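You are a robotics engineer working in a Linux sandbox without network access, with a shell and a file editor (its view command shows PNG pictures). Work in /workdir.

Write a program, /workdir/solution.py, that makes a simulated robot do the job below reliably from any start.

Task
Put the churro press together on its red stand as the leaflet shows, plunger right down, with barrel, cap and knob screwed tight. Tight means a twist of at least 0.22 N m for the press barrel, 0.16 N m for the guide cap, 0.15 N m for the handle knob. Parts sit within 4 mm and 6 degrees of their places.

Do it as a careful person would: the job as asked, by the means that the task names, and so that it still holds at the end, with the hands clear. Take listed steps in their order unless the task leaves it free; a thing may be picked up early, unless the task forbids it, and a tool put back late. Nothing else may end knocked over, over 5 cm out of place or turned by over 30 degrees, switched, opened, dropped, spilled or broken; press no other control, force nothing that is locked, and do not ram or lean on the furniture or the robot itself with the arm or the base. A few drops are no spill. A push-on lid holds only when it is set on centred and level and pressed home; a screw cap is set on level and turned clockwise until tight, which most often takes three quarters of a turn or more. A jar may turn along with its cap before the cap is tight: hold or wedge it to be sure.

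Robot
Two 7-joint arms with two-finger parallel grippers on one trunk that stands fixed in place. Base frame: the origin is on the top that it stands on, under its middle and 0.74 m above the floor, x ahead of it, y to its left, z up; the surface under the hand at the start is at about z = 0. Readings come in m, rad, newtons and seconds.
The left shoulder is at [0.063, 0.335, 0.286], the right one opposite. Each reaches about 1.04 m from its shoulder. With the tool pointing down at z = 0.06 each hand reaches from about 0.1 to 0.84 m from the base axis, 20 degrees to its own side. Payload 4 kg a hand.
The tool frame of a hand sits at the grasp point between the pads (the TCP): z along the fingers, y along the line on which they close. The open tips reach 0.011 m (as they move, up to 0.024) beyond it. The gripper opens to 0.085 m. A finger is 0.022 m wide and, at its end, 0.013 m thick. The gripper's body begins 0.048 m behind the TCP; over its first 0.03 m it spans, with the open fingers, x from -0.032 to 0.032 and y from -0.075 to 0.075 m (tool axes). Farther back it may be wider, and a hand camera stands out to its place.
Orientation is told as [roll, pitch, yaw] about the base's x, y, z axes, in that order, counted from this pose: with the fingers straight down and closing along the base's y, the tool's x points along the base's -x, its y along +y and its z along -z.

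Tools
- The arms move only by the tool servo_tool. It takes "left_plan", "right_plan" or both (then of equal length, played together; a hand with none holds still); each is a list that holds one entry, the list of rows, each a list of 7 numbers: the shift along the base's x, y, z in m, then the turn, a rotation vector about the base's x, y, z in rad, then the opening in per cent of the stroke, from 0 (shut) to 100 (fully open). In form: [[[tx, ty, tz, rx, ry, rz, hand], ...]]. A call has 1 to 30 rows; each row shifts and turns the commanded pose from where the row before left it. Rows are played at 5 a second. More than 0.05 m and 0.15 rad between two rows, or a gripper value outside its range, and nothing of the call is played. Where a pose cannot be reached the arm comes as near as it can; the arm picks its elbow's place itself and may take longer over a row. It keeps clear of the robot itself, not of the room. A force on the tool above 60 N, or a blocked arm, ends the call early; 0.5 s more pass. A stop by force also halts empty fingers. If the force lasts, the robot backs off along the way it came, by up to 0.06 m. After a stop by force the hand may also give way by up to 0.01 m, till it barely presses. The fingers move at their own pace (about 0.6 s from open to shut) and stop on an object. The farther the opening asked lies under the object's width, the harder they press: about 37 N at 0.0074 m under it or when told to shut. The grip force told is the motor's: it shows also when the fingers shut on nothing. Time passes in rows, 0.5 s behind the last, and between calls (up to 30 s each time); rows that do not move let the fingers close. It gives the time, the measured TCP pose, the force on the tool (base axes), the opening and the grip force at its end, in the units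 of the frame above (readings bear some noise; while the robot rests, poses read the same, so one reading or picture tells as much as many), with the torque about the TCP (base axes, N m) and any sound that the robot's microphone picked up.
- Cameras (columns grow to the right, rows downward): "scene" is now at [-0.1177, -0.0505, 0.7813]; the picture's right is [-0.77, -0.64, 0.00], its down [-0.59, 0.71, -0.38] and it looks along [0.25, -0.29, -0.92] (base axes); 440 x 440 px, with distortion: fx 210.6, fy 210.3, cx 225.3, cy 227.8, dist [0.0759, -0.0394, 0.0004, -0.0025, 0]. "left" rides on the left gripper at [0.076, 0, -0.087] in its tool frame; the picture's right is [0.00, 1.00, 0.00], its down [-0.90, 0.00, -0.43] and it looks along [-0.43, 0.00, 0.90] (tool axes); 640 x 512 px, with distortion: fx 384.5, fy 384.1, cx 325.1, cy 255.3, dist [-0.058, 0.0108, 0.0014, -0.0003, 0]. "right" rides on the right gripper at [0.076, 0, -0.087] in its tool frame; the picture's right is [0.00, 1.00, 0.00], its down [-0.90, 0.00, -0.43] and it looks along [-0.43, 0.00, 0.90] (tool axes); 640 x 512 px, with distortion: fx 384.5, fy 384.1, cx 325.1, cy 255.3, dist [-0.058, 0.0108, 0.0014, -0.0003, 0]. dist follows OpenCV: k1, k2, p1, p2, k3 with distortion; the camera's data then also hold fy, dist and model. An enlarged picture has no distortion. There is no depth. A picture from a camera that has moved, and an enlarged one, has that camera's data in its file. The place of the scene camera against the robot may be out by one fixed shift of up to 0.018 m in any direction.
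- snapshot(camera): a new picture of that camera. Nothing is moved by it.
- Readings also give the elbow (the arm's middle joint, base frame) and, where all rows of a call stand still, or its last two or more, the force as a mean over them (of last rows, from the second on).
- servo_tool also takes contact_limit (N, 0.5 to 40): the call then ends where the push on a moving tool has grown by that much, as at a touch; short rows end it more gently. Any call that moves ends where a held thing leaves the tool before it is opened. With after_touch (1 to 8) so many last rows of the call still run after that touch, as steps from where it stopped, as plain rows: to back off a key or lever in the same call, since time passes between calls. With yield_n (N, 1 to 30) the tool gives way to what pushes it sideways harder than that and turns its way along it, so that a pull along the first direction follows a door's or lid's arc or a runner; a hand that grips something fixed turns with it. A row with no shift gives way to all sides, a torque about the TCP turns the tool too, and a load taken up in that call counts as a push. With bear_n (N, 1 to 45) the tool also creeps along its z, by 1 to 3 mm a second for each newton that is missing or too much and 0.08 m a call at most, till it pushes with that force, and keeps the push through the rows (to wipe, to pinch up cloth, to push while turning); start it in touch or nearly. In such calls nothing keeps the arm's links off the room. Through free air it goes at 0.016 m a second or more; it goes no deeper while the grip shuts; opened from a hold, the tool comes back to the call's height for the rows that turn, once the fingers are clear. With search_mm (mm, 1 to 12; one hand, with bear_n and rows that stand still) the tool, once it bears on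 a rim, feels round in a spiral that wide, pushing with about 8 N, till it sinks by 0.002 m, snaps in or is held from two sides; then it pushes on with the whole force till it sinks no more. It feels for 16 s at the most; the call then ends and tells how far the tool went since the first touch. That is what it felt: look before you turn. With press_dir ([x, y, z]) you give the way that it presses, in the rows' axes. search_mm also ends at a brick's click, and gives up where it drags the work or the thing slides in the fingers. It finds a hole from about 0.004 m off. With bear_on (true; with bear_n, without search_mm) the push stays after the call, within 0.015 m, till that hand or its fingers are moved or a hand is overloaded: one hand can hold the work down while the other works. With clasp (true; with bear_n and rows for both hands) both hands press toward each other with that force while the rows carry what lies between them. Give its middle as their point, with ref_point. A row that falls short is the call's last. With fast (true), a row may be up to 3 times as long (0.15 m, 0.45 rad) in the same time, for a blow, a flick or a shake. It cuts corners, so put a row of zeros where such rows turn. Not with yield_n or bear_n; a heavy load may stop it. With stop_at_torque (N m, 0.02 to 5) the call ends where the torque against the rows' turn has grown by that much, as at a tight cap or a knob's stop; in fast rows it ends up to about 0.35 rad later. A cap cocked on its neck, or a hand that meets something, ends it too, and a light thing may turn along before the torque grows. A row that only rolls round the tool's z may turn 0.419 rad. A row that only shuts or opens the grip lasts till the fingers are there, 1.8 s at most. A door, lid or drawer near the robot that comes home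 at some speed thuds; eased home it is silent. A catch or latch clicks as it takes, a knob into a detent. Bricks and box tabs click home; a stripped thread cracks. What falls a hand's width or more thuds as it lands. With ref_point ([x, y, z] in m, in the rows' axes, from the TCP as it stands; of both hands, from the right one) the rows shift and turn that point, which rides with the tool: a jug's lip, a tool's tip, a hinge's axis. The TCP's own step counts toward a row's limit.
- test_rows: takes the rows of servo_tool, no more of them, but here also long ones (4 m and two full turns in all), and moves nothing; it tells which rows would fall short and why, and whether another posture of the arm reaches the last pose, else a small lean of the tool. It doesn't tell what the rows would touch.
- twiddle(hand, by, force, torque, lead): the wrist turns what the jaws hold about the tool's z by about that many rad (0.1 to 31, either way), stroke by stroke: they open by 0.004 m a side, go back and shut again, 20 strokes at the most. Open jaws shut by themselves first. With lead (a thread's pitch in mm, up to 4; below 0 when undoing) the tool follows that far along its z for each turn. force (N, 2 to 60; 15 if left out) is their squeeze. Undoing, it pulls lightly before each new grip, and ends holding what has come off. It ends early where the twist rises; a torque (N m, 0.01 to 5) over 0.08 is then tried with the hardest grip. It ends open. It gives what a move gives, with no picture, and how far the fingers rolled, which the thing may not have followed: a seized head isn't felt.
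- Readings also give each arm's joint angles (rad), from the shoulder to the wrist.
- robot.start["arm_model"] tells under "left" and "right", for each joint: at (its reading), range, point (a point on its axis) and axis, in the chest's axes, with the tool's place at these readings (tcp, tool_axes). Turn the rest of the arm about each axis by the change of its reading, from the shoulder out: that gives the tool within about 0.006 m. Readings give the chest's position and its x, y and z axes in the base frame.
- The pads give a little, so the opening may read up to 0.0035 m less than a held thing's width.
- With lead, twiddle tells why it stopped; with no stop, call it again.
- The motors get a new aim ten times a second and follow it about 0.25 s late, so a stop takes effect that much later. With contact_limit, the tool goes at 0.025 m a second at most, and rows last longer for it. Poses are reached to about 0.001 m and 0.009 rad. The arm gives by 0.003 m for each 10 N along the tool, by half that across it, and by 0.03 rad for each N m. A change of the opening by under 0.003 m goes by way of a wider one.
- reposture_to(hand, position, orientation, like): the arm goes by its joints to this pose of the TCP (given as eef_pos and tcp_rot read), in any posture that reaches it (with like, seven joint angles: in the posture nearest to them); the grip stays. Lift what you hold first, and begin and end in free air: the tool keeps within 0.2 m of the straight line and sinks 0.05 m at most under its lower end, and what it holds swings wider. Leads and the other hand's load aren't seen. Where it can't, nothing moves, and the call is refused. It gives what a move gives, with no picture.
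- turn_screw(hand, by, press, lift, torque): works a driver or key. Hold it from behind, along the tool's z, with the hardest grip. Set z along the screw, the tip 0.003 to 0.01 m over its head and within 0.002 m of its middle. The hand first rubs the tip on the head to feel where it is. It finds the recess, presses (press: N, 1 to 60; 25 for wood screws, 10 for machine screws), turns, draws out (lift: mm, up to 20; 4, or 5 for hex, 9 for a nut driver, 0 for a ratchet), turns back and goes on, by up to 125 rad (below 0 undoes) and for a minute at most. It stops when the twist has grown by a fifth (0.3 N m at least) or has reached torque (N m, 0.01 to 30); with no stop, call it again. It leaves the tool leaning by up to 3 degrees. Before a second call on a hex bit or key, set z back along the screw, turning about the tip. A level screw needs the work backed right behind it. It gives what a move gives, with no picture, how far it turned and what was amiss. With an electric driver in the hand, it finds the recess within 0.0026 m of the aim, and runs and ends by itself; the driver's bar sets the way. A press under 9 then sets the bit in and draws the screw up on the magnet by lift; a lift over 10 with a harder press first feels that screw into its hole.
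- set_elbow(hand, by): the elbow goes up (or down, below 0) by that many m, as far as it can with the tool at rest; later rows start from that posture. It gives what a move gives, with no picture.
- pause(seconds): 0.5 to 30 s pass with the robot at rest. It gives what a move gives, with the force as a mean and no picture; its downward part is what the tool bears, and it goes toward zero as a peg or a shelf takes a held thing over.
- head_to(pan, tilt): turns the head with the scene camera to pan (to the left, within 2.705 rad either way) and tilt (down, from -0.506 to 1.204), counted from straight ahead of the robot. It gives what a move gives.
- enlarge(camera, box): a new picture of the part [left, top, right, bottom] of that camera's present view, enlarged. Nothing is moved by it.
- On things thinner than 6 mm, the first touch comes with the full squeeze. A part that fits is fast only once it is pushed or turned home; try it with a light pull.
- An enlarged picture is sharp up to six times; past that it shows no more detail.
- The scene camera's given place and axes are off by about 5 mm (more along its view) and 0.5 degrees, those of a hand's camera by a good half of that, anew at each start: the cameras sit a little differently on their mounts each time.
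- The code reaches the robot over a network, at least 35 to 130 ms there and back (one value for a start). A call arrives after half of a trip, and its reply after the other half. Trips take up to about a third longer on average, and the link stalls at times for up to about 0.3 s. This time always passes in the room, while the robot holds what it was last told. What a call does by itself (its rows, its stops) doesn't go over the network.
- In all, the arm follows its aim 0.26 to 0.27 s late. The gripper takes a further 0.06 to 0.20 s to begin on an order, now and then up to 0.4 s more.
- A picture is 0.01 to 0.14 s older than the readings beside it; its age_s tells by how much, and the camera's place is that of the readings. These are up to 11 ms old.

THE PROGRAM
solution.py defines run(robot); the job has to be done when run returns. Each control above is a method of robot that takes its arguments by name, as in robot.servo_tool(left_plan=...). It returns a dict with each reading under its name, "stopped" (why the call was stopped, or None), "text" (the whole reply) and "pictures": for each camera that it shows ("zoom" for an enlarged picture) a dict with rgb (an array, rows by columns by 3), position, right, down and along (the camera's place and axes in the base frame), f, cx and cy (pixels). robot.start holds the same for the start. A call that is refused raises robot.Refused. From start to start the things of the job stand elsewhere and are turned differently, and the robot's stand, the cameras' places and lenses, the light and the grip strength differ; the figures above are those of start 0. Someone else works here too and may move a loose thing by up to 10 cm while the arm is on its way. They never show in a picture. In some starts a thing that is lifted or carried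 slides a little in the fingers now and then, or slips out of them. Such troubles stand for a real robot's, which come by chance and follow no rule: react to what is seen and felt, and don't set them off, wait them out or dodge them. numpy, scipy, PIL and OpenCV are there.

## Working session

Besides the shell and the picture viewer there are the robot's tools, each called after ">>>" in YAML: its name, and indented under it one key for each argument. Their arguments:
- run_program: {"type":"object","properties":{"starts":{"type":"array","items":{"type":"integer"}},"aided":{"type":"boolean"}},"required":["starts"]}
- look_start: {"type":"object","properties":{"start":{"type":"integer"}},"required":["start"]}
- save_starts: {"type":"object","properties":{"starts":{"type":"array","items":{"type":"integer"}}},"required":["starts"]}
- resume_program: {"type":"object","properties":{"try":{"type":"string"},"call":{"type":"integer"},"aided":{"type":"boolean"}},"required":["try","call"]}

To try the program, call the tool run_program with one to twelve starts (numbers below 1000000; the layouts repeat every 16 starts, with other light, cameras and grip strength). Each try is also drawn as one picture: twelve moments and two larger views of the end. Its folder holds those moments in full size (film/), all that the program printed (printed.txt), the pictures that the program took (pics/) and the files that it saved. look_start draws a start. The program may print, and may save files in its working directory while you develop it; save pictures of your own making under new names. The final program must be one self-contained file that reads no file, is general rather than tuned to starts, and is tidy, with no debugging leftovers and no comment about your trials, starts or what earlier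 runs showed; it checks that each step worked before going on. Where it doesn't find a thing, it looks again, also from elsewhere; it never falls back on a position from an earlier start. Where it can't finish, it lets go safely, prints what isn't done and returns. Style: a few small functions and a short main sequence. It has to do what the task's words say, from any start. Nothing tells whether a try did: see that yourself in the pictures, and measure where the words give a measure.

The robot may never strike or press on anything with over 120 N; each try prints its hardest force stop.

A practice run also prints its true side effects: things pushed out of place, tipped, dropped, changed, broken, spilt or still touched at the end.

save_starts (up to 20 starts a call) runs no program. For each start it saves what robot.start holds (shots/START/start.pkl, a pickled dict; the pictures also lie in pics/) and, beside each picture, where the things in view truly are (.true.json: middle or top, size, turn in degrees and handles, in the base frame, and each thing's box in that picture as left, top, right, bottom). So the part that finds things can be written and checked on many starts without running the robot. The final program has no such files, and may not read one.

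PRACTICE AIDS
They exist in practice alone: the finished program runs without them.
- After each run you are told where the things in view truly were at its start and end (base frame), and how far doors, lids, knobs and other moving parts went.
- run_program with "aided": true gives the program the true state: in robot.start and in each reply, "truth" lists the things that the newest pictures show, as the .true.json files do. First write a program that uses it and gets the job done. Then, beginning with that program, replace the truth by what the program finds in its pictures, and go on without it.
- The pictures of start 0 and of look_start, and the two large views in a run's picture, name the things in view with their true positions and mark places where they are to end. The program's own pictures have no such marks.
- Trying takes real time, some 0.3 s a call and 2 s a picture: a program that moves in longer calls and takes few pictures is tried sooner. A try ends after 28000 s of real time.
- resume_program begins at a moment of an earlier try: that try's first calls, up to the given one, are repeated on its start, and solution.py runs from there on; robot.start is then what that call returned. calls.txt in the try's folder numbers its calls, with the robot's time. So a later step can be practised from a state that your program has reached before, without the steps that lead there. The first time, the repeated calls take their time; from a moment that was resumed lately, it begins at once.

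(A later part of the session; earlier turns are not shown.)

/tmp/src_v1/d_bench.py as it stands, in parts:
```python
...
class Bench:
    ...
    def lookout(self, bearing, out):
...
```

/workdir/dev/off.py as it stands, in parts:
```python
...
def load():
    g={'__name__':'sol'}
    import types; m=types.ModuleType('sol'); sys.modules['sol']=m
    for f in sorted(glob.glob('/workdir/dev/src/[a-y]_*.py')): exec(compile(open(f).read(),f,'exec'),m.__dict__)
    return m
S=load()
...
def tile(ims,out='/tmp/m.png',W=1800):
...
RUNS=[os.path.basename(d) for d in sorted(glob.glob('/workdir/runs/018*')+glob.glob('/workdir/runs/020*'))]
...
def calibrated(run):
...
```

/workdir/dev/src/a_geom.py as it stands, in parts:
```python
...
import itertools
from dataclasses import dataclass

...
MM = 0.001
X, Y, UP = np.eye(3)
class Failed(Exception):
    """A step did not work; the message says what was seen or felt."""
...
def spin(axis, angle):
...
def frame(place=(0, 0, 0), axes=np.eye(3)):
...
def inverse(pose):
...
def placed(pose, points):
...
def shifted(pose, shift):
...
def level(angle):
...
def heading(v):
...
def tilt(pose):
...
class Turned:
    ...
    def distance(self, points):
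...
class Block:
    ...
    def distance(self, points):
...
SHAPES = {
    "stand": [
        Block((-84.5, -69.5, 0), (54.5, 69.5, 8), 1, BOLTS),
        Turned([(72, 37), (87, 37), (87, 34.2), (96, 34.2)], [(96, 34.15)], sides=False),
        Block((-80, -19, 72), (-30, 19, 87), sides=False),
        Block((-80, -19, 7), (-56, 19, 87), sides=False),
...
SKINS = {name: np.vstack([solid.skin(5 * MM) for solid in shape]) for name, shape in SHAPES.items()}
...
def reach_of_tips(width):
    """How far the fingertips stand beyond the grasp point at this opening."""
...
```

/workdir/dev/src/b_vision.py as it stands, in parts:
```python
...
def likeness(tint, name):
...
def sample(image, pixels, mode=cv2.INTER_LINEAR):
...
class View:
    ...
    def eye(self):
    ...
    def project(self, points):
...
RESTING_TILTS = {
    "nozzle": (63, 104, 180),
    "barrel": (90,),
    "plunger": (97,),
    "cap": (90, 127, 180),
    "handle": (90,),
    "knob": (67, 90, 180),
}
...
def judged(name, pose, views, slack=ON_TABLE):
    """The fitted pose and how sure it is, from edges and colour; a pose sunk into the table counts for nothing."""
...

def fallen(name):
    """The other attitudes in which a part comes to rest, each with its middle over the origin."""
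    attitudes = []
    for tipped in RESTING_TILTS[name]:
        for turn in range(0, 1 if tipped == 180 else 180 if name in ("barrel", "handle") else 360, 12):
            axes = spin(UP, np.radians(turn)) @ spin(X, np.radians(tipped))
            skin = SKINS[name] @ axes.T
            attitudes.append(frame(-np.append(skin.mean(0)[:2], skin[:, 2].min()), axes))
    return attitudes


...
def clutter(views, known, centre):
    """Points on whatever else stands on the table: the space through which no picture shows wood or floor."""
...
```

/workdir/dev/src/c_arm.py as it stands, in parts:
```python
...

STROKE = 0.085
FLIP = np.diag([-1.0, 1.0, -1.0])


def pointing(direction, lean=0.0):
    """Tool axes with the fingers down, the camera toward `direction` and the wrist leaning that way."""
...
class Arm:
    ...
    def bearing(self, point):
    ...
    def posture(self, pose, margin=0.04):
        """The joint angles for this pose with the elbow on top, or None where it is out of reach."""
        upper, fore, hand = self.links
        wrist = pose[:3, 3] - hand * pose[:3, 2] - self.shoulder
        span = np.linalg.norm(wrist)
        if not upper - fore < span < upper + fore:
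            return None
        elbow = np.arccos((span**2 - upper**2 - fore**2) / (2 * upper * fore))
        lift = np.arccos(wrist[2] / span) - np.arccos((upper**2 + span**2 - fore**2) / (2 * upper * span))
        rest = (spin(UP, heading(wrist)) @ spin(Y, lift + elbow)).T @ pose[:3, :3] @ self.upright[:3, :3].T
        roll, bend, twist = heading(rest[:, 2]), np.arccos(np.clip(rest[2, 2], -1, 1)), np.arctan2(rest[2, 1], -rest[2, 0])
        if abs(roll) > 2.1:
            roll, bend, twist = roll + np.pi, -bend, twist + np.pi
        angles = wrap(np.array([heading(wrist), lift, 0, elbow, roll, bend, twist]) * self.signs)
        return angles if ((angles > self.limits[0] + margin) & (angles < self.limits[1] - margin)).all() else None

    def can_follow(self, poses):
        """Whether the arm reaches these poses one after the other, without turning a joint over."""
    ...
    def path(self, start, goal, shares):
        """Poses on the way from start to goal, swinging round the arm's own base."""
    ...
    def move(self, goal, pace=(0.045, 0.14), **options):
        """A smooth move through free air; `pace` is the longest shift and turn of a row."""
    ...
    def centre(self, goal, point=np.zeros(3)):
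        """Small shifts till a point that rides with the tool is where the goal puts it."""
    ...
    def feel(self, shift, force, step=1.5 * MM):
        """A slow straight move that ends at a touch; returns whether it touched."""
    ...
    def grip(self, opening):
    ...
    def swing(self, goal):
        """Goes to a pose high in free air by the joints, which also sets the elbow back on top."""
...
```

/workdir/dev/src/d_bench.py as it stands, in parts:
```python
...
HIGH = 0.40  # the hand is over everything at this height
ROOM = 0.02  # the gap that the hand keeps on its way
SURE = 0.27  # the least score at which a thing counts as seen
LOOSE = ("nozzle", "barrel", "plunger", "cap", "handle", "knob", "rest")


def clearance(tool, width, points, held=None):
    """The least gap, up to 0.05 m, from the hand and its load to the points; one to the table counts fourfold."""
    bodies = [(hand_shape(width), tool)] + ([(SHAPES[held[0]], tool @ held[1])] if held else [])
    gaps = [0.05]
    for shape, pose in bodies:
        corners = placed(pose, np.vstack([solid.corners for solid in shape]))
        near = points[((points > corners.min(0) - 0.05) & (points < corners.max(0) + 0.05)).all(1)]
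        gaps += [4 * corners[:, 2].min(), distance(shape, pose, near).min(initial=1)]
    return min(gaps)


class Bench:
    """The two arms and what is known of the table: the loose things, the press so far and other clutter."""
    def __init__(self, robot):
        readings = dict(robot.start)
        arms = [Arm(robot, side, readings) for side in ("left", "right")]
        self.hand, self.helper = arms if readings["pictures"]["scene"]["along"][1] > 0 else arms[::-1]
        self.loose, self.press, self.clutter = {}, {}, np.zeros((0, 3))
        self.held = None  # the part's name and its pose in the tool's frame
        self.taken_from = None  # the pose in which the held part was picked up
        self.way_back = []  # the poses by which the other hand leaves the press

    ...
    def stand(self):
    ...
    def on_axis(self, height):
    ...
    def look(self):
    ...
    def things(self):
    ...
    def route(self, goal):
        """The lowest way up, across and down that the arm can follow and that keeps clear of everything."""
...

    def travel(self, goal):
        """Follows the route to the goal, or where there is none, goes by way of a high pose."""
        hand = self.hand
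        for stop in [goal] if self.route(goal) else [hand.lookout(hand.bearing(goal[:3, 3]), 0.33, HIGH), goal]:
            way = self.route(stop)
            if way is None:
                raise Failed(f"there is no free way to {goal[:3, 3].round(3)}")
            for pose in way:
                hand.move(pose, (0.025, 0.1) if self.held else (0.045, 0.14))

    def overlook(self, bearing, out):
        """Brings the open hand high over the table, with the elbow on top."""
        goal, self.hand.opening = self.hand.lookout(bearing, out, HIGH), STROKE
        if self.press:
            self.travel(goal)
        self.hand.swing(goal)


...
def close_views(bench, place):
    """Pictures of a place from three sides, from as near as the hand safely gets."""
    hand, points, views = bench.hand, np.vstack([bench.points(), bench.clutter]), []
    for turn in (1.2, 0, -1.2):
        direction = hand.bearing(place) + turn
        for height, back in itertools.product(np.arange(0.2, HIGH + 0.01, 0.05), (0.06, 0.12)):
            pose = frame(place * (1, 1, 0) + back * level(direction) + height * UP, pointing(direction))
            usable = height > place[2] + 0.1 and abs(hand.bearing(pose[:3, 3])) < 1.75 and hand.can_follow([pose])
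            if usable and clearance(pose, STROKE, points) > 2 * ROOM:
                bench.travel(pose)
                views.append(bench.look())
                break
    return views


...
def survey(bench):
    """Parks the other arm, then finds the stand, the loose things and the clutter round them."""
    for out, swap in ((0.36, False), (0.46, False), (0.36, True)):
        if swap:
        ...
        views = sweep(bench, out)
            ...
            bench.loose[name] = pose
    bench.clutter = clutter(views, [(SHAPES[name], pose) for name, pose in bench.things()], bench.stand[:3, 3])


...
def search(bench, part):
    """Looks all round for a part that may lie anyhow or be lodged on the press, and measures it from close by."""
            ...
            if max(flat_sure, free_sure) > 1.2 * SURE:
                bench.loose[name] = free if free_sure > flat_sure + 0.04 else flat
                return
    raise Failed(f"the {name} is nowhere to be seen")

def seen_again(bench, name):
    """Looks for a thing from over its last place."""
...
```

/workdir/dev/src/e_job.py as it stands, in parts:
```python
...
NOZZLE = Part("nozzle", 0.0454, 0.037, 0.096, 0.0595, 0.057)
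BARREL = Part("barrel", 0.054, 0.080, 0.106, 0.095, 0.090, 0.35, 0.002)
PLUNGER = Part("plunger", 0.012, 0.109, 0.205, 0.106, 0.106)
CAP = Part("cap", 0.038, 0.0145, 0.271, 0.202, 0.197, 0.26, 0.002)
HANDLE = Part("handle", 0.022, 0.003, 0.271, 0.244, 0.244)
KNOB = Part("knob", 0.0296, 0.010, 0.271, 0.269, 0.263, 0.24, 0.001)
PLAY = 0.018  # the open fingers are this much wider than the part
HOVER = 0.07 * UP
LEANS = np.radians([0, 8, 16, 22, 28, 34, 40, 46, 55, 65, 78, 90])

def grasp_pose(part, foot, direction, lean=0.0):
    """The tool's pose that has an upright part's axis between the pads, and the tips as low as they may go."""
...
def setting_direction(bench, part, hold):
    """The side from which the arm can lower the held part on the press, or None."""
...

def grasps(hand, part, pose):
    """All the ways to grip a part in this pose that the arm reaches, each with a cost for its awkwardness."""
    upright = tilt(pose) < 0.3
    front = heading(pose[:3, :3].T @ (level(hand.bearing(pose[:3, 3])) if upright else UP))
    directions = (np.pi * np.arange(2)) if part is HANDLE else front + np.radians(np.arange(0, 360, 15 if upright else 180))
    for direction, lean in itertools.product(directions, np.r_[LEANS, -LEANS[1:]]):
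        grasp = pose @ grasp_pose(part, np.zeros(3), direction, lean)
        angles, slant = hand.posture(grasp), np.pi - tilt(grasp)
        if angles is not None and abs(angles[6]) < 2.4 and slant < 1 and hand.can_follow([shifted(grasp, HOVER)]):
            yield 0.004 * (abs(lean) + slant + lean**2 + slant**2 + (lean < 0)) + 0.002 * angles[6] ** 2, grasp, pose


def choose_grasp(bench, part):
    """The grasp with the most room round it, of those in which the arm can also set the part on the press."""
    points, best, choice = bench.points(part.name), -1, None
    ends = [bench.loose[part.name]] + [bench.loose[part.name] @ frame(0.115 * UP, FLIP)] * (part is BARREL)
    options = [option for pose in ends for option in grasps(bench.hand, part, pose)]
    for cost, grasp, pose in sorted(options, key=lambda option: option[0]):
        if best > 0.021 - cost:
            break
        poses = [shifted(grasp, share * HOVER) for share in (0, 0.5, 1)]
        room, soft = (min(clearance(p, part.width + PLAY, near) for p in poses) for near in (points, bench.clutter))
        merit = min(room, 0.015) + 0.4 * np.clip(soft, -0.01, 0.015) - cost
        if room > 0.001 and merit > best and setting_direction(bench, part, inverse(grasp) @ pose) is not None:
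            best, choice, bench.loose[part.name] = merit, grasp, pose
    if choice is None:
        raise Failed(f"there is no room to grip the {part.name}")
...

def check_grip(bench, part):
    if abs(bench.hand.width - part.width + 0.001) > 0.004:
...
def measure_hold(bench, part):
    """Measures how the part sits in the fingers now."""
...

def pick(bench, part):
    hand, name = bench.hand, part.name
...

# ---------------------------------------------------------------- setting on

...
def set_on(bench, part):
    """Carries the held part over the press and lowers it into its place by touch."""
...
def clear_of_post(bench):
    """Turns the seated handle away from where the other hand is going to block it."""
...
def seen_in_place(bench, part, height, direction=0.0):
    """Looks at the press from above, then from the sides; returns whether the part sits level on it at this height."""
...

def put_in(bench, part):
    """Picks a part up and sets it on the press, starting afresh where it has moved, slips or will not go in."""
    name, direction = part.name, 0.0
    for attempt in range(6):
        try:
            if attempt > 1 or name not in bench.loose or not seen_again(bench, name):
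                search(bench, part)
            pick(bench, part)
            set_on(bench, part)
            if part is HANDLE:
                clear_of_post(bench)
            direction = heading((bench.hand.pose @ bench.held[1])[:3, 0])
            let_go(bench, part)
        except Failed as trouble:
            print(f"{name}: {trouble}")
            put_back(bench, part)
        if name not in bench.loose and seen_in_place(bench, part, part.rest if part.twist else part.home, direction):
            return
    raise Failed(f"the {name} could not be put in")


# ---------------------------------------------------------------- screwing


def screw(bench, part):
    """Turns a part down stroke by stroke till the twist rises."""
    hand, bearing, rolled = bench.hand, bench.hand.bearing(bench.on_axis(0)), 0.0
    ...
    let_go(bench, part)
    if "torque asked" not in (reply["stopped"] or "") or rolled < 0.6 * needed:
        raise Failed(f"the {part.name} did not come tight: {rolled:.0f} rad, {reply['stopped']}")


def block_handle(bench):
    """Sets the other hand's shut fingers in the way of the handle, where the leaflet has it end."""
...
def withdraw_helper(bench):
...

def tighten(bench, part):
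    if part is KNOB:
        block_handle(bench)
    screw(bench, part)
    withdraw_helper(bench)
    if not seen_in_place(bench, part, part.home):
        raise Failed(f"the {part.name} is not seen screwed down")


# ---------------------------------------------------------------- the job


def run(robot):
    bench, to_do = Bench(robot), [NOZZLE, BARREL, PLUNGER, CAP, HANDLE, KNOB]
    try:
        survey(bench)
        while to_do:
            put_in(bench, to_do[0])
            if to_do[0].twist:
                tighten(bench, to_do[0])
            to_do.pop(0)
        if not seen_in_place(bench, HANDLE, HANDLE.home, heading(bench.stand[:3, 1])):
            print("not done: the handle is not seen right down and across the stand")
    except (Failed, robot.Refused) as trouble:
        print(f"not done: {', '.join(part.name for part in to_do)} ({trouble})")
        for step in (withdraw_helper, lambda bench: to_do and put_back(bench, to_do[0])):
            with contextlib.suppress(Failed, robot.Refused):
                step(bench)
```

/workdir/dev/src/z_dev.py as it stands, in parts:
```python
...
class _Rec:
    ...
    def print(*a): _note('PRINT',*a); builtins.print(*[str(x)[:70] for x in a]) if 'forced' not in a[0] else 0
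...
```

```bash
cd /workdir; rm -rf /tmp/src_v2; cp -r dev/src /tmp/src_v2; python3 - <<'E'
import re
def sub(f,a,b,n=1):
    p='/workdir/dev/src/'+f; s=open(p).read(); assert s.count(a)>=1,(f,a); open(p,'w').write(s.replace(a,b,n))

# vision
sub('b_vision.py','''    "handle": (90,),
''','''    "handle": (),
''')
sub('b_vision.py','''def fallen(name):
    """The other attitudes in which a part comes to rest, each with its middle over the origin."""
    attitudes = []
    for tipped in RESTING_TILTS[name]:
        for turn in range(0, 1 if tipped == 180 else 180 if name in ("barrel", "handle") else 360, 12):
            axes = spin(UP, np.radians(turn)) @ spin(X, np.radians(tipped))
            skin = SKINS[name] @ axes.T
            attitudes.append(frame(-np.append(skin.mean(0)[:2], skin[:, 2].min()), axes))
    return attitudes
''','''def laid(name, axes):
    """The pose in which a part turned this way touches the table, with its middle over the origin."""
    skin = SKINS[name] @ axes.T
    return frame(-np.append(skin.mean(0)[:2], skin[:, 2].min()), axes)


def fallen(name):
    """The other attitudes in which a part comes to rest."""
    return [
        laid(name, spin(UP, np.radians(turn)) @ spin(X, np.radians(tipped)))
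        for tipped in RESTING_TILTS[name]
        for turn in range(0, 1 if tipped == 180 else 180 if name == "barrel" else 360, 12)
    ]
''')
open('/workdir/dev/src/b_vision.py','a').write('''

def bare_spots(views, centre):
    """Points on the table round the centre that have a hand's width of bare wood on all sides."""
    ticks = np.arange(-0.45, 0.45, 0.01)
    grid = np.array([[(centre[0] + x, centre[1] + y, 0) for y in ticks] for x in ticks])
    wood = [sample(cv2.blur(likeness(view.tint, "wood") * view.clear, (5, 5)), view.project(grid)) > 0.4 for view in views]
    room = ndimage.distance_transform_edt(np.pad(np.any(wood, axis=0), 1))[1:-1, 1:-1]
    return grid[::4, ::4][room[::4, ::4] > 7]
''')

# arm
sub('c_arm.py','''        elbow = np.arccos((span**2 - upper**2 - fore**2) / (2 * upper * fore))
        lift = np.arccos(wrist[2] / span) - np.arccos((upper**2 + span**2 - fore**2) / (2 * upper * span))
''','''        elbow = np.arccos((span**2 - upper**2 - fore**2) / (2 * upper * fore))
        spread = np.arccos((upper**2 + span**2 - fore**2) / (2 * upper * span))
        if min(wrist[0], upper * np.cos(np.arccos(wrist[0] / span) + 0.85 * spread)) < -BEHIND:
            return None
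        lift = np.arccos(wrist[2] / span) - spread
''')
sub('c_arm.py','''STROKE = 0.085
''','''STROKE = 0.085
BEHIND = 0.3  # the wrist and the elbow, however it swings, stay within this far behind the shoulder
''')
E
cat > /tmp/t13.py <<'E'
import sys; sys.path.insert(0,'/workdir/dev')
from off import *
seen=set(); ims=[]; W=pickle.load(open('/workdir/dev/worlds.pkl','rb')); W2={}
for run in RUNS:
    n=int(run[9:])%16
    if n in seen: continue
    seen.add(n)
    V,T,st=calibrated(run); V=V[:9]
    sp=S.bare_spots(V,st[:3,3]); _,loose,cl=W[n][:3]; W2[n]=(st,loose,cl,sp)
    im=np.full((400,400,3),255,np.uint8); px=lambda p:(int(200-(p[1]-st[1,3])*400),int(200-(p[0]-st[0,3])*400))
    for p in cl: cv2.circle(im,px(p),1,(150,150,150),-1)
    for k,p in [*loose.items(),('stand',st)]:
        for q in S.placed(p,S.SKINS[k])[::5]: cv2.circle(im,px(q),1,(200,0,0),-1)
    for p in sp: cv2.circle(im,px(p),3,(0,150,0),-1)
    for r in (20,120,200): cv2.circle(im,px([0.06,-0.33]),r,(0,0,255),1)
    cv2.putText(im,f'{n} {len(sp)}',(5,20),0,0.6,(0,0,0),2); ims.append(im); del V
pickle.dump(W2,open('/workdir/dev/worlds2.pkl','wb')); tile(ims,W=1600)
E
ulimit -v 3500000; timeout 500 python3 /tmp/t13.py
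```

```text
(no output)
```

View /tmp/m.png

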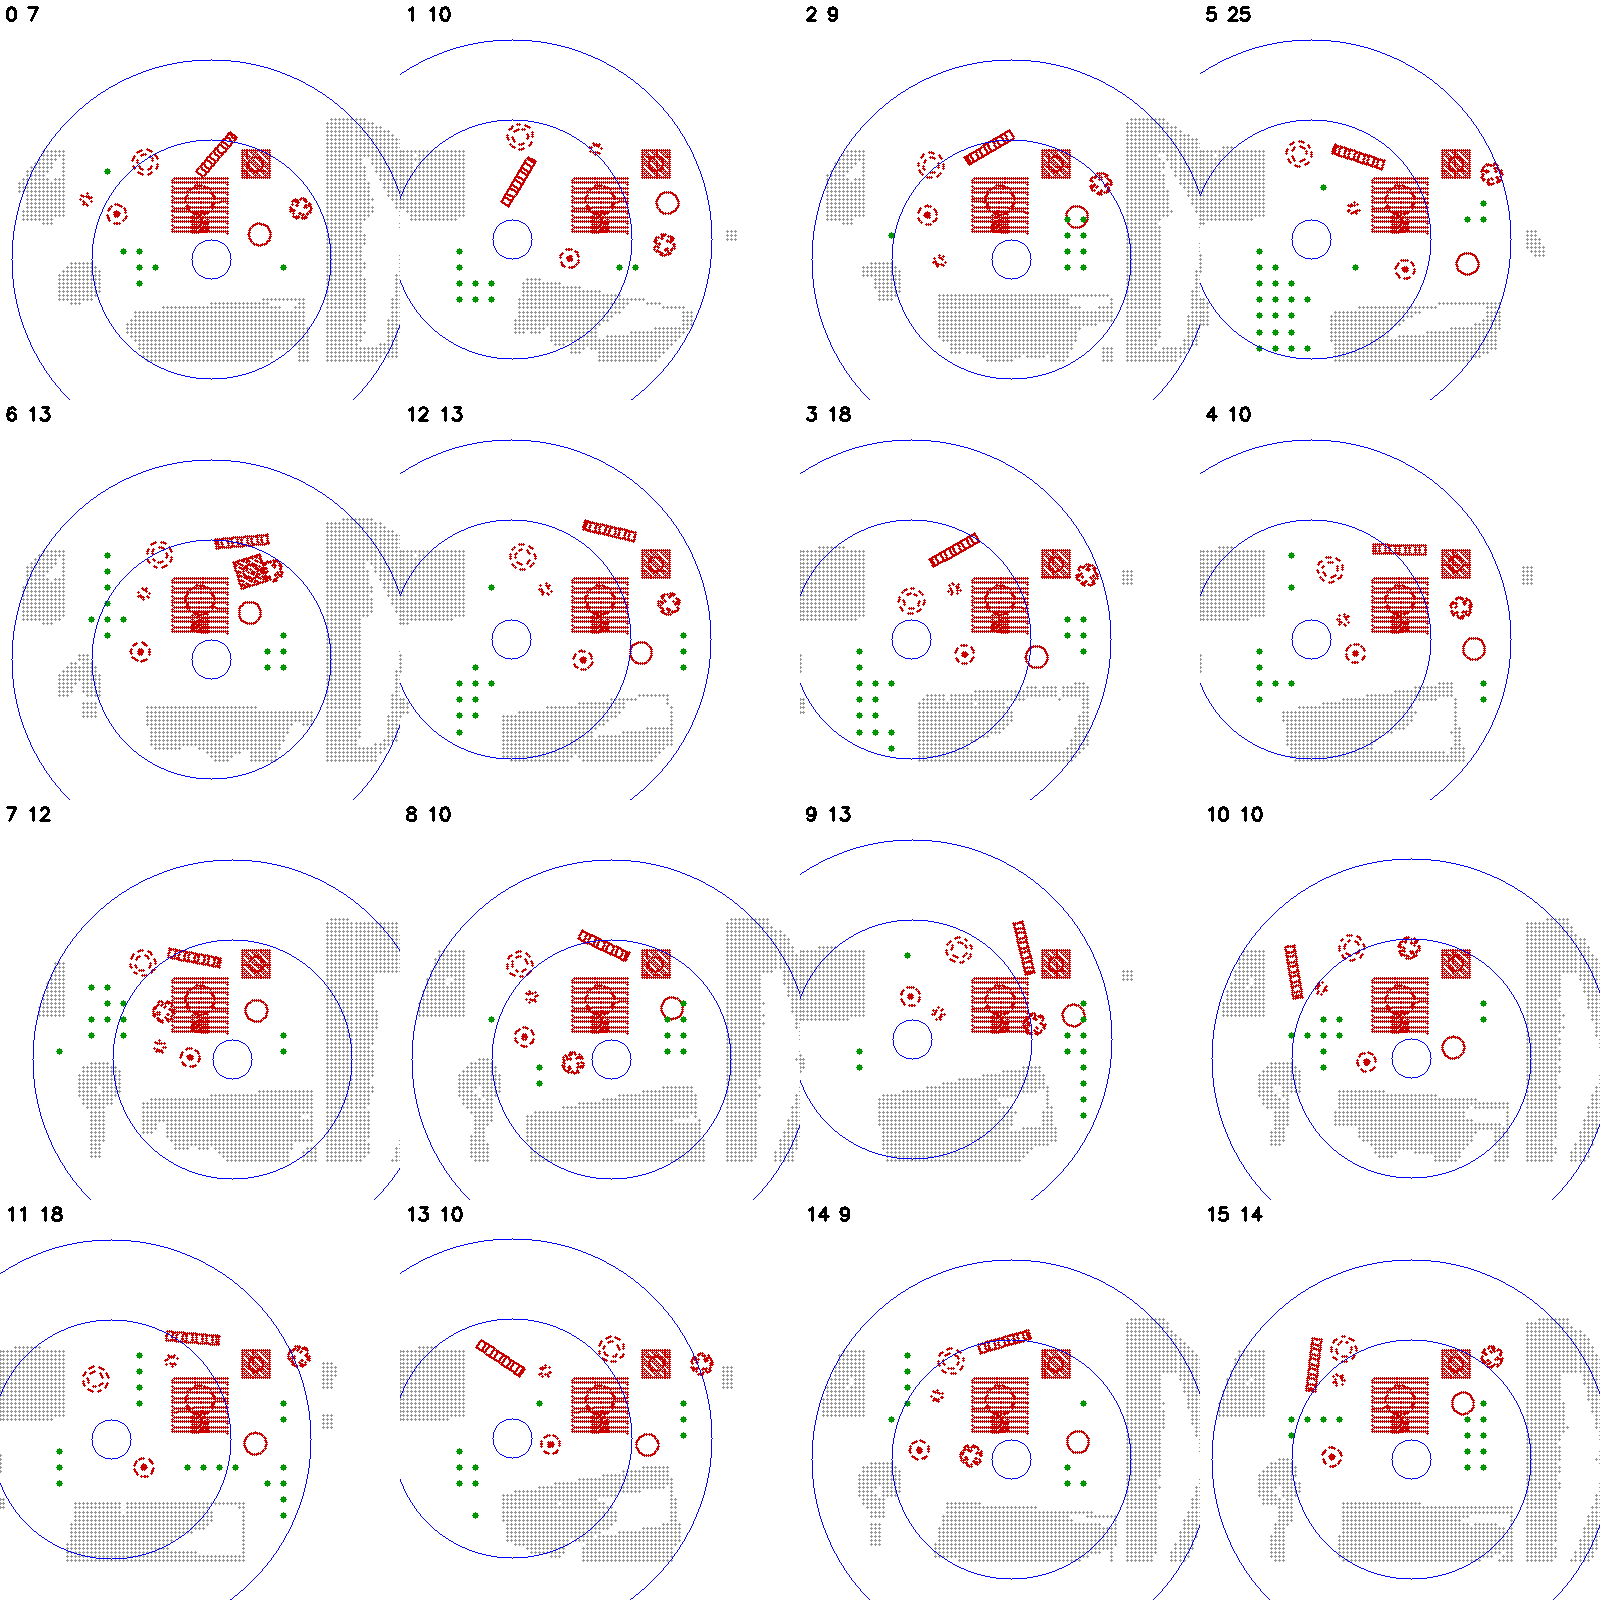

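```bash
cd /workdir; python3 - <<'E'
def sub(f,a,b,n=1):
    p='/workdir/dev/src/'+f; s=open(p).read(); assert s.count(a)>=1,(f,a); open(p,'w').write(s.replace(a,b,n))
p='/workdir/dev/src/b_vision.py'; s=open(p).read(); s=s[:s.index('def bare_spots')]+'''def level_spots(views, known, centre):
    """Points round the centre that have table on all sides: wood shows there, or a known thing stands on it."""
    ticks = np.arange(-0.45, 0.45, 0.01)
    grid = np.array([[(centre[0] + x, centre[1] + y, 0) for y in ticks] for x in ticks])
    table = [sample(cv2.blur(likeness(view.tint, "wood") * view.clear, (5, 5)), view.project(grid)) > 0.4 for view in views]
    table += [distance(*thing, grid) < 0.02 for thing in known]
    inside = ndimage.distance_transform_edt(np.pad(np.any(table, axis=0), 1))[1:-1, 1:-1] > 5
    return grid[::3, ::3][inside[::3, ::3]]
'''
open(p,'w').write(s)

sub('d_bench.py','''        self.loose, self.press, self.clutter = {}, {}, np.zeros((0, 3))
        self.held = None  # the part's name and its pose in the tool's frame
        self.taken_from = None  # the pose in which the held part was picked up
''','''        self.loose, self.press, self.clutter, self.spots = {}, {}, np.zeros((0, 3)), []
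        self.held = None  # the part's name and its pose in the tool's frame
        self.last_rest = np.eye(4)  # the pose in which the part in work was last picked up or put down
''')
sub('d_bench.py','''    def travel(self, goal):
        """Follows the route to the goal, or where there is none, goes by way of a high pose."""
        hand = self.hand
        for stop in [goal] if self.route(goal) else [hand.lookout(hand.bearing(goal[:3, 3]), 0.33, HIGH), goal]:
            way = self.route(stop)
            if way is None:
                raise Failed(f"there is no free way to {goal[:3, 3].round(3)}")
            for pose in way:
                hand.move(pose, (0.025, 0.1) if self.held else (0.045, 0.14))

    def overlook(self, bearing, out):
        """Brings the open hand high over the table, with the elbow on top."""
        goal, self.hand.opening = self.hand.lookout(bearing, out, HIGH), STROKE
        if self.press:
            self.travel(goal)
        self.hand.swing(goal)
''','''    def follow(self, way):
        for pose in way:
            self.hand.move(pose, (0.025, 0.1) if self.held else (0.045, 0.14))

    def hoist(self, goal):
        """Goes straight up, across by the joints, and straight down to the goal."""
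        self.follow([raised(self.hand.pose)])
        self.hand.swing(raised(goal))
        self.follow([goal])

    def travel(self, goal):
        way = self.route(goal)
        if way:
            self.follow(way)
        else:
            self.hoist(goal)

    def overlook(self, bearing, out):
        """Brings the open hand high over the table, with the elbow on top."""
        goal, self.hand.opening = self.hand.lookout(np.clip(bearing, -WIDEST, WIDEST), out, HIGH), STROKE
        if self.press:
            self.travel(goal)
        self.hand.swing(goal)
''')
sub('d_bench.py','''LOOSE = (''','''WIDEST = np.radians(100)  # the arm looks round this far to either side
LOOSE = (''')
sub('d_bench.py','''def clearance(tool''','''def raised(pose, share=1.0):
    return shifted(pose, share * max(HIGH - pose[2, 3], 0) * UP)


def clearance(tool''')
sub('d_bench.py','''    bench.clutter = clutter(views, [(SHAPES[name], pose) for name, pose in bench.things()], bench.stand[:3, 3])
''','''    known = [(SHAPES[name], pose) for name, pose in bench.things()]
    bench.clutter, bench.spots = (mapped(views, known, bench.stand[:3, 3]) for mapped in (clutter, level_spots))
''')
sub('d_bench.py','''usable = height > place[2] + 0.1 and abs(hand.bearing(pose[:3, 3])) < 1.75 and hand.can_follow([pose])''','''usable = height > place[2] + 0.1 and abs(hand.bearing(pose[:3, 3])) < WIDEST and hand.can_follow([pose])''')
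sub('d_bench.py','''                bench.loose[name] = free if free_sure > flat_sure + 0.04 else flat
                return
''','''                pose = free if free_sure > flat_sure + 0.04 else flat
                ends = [pose, pose @ END_FOR_END] if name == "barrel" else [pose]
                bench.loose[name] = min(ends, key=lambda end: np.linalg.norm(end[:3, 3] - bench.last_rest[:3, 3] * (1, 1, 0)))
                return
''')
sub('d_bench.py','''LOOSE = (''','''END_FOR_END = frame(0.115 * UP, FLIP)  # the barrel looks the same either way up
LOOSE = (''')

p='/workdir/dev/src/e_job.py'; s=open(p).read()
a=s.index('def grasps(hand'); b=s.index('def check_grip')
s=s[:a]+'''def grasps(hand, part, pose):
    """All the ways to grip a standing part that the arm reaches, each with a cost for its awkwardness."""
    front = heading(pose[:3, :3].T @ level(hand.bearing(pose[:3, 3])))
    directions = (0, np.pi) if part is HANDLE else front + np.radians(np.arange(0, 360, 15))
    for direction, lean in itertools.product(directions, LEANS):
        grasp = pose @ grasp_pose(part, np.zeros(3), direction, lean)
        angles = hand.posture(grasp)
        if angles is not None and abs(angles[6]) < 2.4 and hand.can_follow([shifted(grasp, HOVER)]):
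            yield 0.008 * (lean + lean**2) + 0.002 * angles[6] ** 2, grasp


def choose_grasp(bench, part):
    """The grasp with the most room round it, of those in which the arm can also set the part on the press, or None."""
    pose, points, best, choice = bench.loose[part.name], bench.points(part.name), -1, None
    for cost, grasp in sorted(grasps(bench.hand, part, pose), key=lambda option: option[0]):
        if tilt(pose) > 0.3 or best > 0.021 - cost:
            break
        poses = [shifted(grasp, share * HOVER) for share in (0, 0.5, 1)]
        room, soft = (min(clearance(p, part.width + PLAY, near) for p in poses) for near in (points, bench.clutter))
        merit = min(room, 0.015) + 0.4 * np.clip(soft, -0.01, 0.015) - cost
        if room > 0.001 and merit > best and setting_direction(bench, part, inverse(grasp) @ pose) is not None:
            best, choice = merit, grasp
    return choice


'''+s[b:]
s=s.replace('LEANS = np.radians([0, 8, 16, 22, 28, 34, 40, 46, 55, 65, 78, 90])','LEANS = np.radians([0, 8, 16, 22, 28, 34, 40, 46])')
a=s.index('def pick(bench'); b=s.index('# ---------------------------------------------------------------- setting on')
s=s[:a]+'''def grab(bench, part, grasp):
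    """Checks from just above that the part is still there, then goes down and shuts the fingers on it."""
    hand, name = bench.hand, part.name
    pose, sure = judged(name, bench.loose[name], [bench.look()])
    if sure < SURE:
        raise Failed(f"the {name} is no longer where it was seen")
    grasp, bench.last_rest = pose @ inverse(bench.loose[name]) @ grasp, pose
    hand.move(shifted(grasp, HOVER * 0.9))
    if hand.feel(grasp[:3, 3] - hand.pose[:3, 3], 4, 5 * MM):
        raise Failed(f"the hand touched something on its way down to the {name}")
    hand.centre(grasp)
    hand.grip(0)
    check_grip(bench, part)
    hold = inverse(hand.pose) @ pose
    bench.held = name, shifted(hold, -Y * placed(hold, part.grip * UP)[1])
    del bench.loose[name]


def pick(bench, part, grasp):
    hand = bench.hand
    hand.opening = part.width + PLAY
    bench.travel(shifted(grasp, HOVER))
    grab(bench, part, grasp)
    measure_hold(bench, part)
    hand.move(shifted(hand.pose, HOVER), (0.02, 0.1))


def let_go(bench, part):
    """Opens the fingers and lifts the hand clear."""
    hand = bench.hand
    hand.grip(max(hand.width, part.width) + PLAY)
    bench.held = None
    hand.move(shifted(hand.pose, np.clip(HIGH - hand.pose[2, 3], 0, HOVER[2]) * UP), (0.02, 0.1))


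def put_down(bench, part, pose):
    """Lowers the held part by touch into this pose on the table and lets go."""
    hand, goal = bench.hand, pose @ inverse(bench.held[1])
    if np.linalg.norm((goal - hand.pose)[:3]) > 0.02:
        bench.hoist(shifted(goal, 0.5 * HOVER))
    hand.feel(goal[:3, 3] - hand.pose[:3, 3] - 0.006 * UP, 4, 2 * MM)
    bench.last_rest = pose
    let_go(bench, part)


@contextlib.contextmanager
def recovering(bench, part):
    """Reports trouble and frees the hand for a new attempt: a part still held goes back to where it last rested."""
    try:
        yield
    except Failed as trouble:
        print(f"{part.name}: {trouble}")
        free_hand(bench, part)


def free_hand(bench, part):
    bench.hand.load()
    if bench.hand.width < 0.003:
        bench.held = None
    elif bench.held:
        put_down(bench, part, bench.last_rest)
    else:
        let_go(bench, part)


# ---------------------------------------------------------------- standing a fallen part up

# A fallen part's width where it is held, the places on its axis for that, and the tilts in which it may be let go.
TURNING = {
    "nozzle": (0.0528, (0.034, 0.030), (0, 63, 75)),
    "barrel": (0.054, (0.090, 0.025), (0, 90)),
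    "plunger": (0.012, (0.085, 0.070), (0, 97)),
    "cap": (0.0628, (0.010, 0.014), (0, 20, 40, 55, 65, 90)),
    "knob": (0.0296, (0.019, 0.015), (0, 67, 80, 90)),
}
SLANTS = np.radians(np.arange(-65, 66, 5))


def turning_grasps(part, pose, tipped):
    """Grasps on the part, each with the slant of the tool at which the part is then tipped that much; gentlest first."""
    found, lying = [], 0.3 < tilt(pose) < np.pi - 0.3
    directions = heading(pose[:3, 2]) + np.radians(np.arange(0, 360, 180 if lying else 30))
    for height, direction, slant, sign in itertools.product(TURNING[part.name][1], directions, SLANTS, (1, -1)):
        axes, end = pointing(direction, slant), slant + sign * (tilt(pose) - tipped)
        if abs(end) < 1.25 and abs(tilt(pointing(0, end) @ axes.T @ pose[:3, :3]) - tipped) < 0.1:
            grasp = frame(placed(pose, height * UP) - (reach_of_tips(part.width) - 6 * MM) * axes[:, 2], axes)
            found.append((max(abs(slant), abs(end)), grasp, end))
    return [option[1:] for option in sorted(found, key=lambda option: option[0])]


def plan_turn(bench, part):
    """A grasp on the part, and the most upright pose on a free spot into which that grasp can bring it."""
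    hand, name, pose = bench.hand, part.name, bench.loose[part.name]
    others = np.vstack([bench.points(name), bench.clutter])

    def free(tool, points, gap):
        column = [raised(tool, share) for share in (0, 0.1, 0.2, 0.5, 1)]
        if not hand.can_follow(column) or clearance(tool, part.width, points[:0]) < 0.004:
            return False
        return all(clearance(step, part.width + PLAY, points) > gap for step in column[:3])

    room = np.array([np.linalg.norm((others - spot)[:, :2], axis=1).min() for spot in bench.spots])
    merit = np.minimum(room, 0.09) - 0.3 * np.abs(np.linalg.norm((bench.spots - hand.shoulder)[:, :2], axis=1) - 0.36)
    spots = [bench.spots[i] for i in np.argsort(-merit) if room[i] > 0.055 and abs(hand.bearing(bench.spots[i])) < WIDEST]
    for tipped in (*np.radians(TURNING[name][2]), tilt(pose)):
        for grasp, end in turning_grasps(part, pose, tipped):
            hold = inverse(grasp) @ pose
            level_fits = clearance(laid(name, pointing(0, end) @ hold[:3, :3]) @ inverse(hold), part.width, others[:0]) >= 0.004
            if level_fits and free(grasp, bench.points(), 0.001):
                for spot, turn in itertools.product(spots[:24], np.radians([90, -90, 60, -60, 120, -120, 30, -30, 150, -150, 0, 180])):
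                    goal = shifted(laid(name, pointing(hand.bearing(spot) + turn, end) @ hold[:3, :3]), spot)
                    if free(goal @ inverse(hold), others, 0.001) and distance(SHAPES[name], goal, others).min() > ROOM:
                        return grasp, goal
    raise Failed(f"there is no room to grip the {name}")


def stand_up(bench, part):
    """Brings a part that cannot go on the press as it lies to a free spot, as upright as one grasp allows."""
    if part.name not in TURNING:
        raise Failed(f"there is no room to grip the {part.name}")
    part = replace(part, width=TURNING[part.name][0], grip=TURNING[part.name][1][0])
    grasp, goal = plan_turn(bench, part)
    bench.hand.opening = min(part.width + PLAY, STROKE)
    bench.hoist(shifted(grasp, HOVER))
    grab(bench, part, grasp)
    put_down(bench, part, goal)


'''+s[b:]
a=s.index('def put_in(bench'); b=s.index('# ---------------------------------------------------------------- screwing')
s=s[:a]+'''def put_in(bench, part):
    """Picks a part up and sets it on the press, starting afresh where it has moved, slips or will not go in."""
    name, direction = part.name, 0.0
    for attempt in range(8):
        with recovering(bench, part):
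            if attempt > 1 or name not in bench.loose or not seen_again(bench, name):
                search(bench, part)
            grasp = choose_grasp(bench, part)
            if grasp is None:
                stand_up(bench, part)
                continue
            pick(bench, part, grasp)
            set_on(bench, part)
            if part is HANDLE:
                clear_of_post(bench)
            direction = heading((bench.hand.pose @ bench.held[1])[:3, 0])
            let_go(bench, part)
        if name not in bench.loose and seen_in_place(bench, part, part.rest if part.twist else part.home, direction):
            return
    raise Failed(f"the {name} could not be put in")


'''+s[b:]
s=s.replace('''    """Turns a part down stroke by stroke till the twist rises."""''','''    """Turns a part down stroke by stroke; returns True when it is tight and False where it only spins."""''')
s=s.replace('''    if "torque asked" not in (reply["stopped"] or "") or rolled < 0.6 * needed:
        raise Failed(f"the {part.name} did not come tight: {rolled:.0f} rad, {reply['stopped']}")
''','''    if reply["stopped"] and ("torque asked" not in reply["stopped"] or rolled < 0.6 * needed):
        raise Failed(f"the {part.name} jammed after {rolled:.0f} rad: {reply['stopped']}")
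    return bool(reply["stopped"])
''')
a=s.index('def tighten(bench')
s=s[:a]+'''def tighten(bench, part):
    if part is KNOB:
        block_handle(bench)
    tight = screw(bench, part)
    withdraw_helper(bench)
    if tight and not seen_in_place(bench, part, part.home):
        raise Failed(f"the {part.name} is not seen screwed down")
    return tight


# ---------------------------------------------------------------- the job


def install(bench, part):
    """Puts a part in and tightens it. One that only spins is set on afresh, the barrel the other way up."""
    for _ in range(3):
        put_in(bench, part)
        if not part.twist or tighten(bench, part):
            return
        bench.loose[part.name] = bench.press.pop(part.name)
        if part is BARREL:
            bench.loose[part.name] = frame(bench.on_axis(part.home)) @ END_FOR_END
            with recovering(bench, part):
                stand_up(bench, part)
    raise Failed(f"the {part.name} spins without coming tight")


def run(robot):
    bench, to_do = Bench(robot), [NOZZLE, BARREL, PLUNGER, CAP, HANDLE, KNOB]
    try:
        survey(bench)
        while to_do:
            install(bench, to_do[0])
            to_do.pop(0)
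        if not seen_in_place(bench, HANDLE, HANDLE.home, heading(bench.stand[:3, 1])):
            print("not done: the handle is not seen right down and across the stand")
    except (Failed, robot.Refused) as trouble:
        print(f"not done: {', '.join(part.name for part in to_do)} ({trouble})")
        for step in (withdraw_helper, lambda bench: to_do and free_hand(bench, to_do[0])):
            with contextlib.suppress(Failed, robot.Refused):
                step(bench)
'''
open(p,'w').write(s)
sub('a_geom.py','from dataclasses import dataclass','from dataclasses import dataclass, replace')
E
sed -i 's/sp=S.bare_spots(V,st\[:3,3\]); _,loose,cl=W\[n\]\[:3\];/_,loose,cl=W[n][:3]; sp=S.level_spots(V,[(S.SHAPES[k],p) for k,p in [*loose.items(),("stand",st),("arm base",S.frame([0.06,-0.33,0]))]],st[:3,3]);/' /tmp/t13.py; ulimit -v 3500000; timeout 500 python3 /tmp/t13.py
```

```text
(no output)
```

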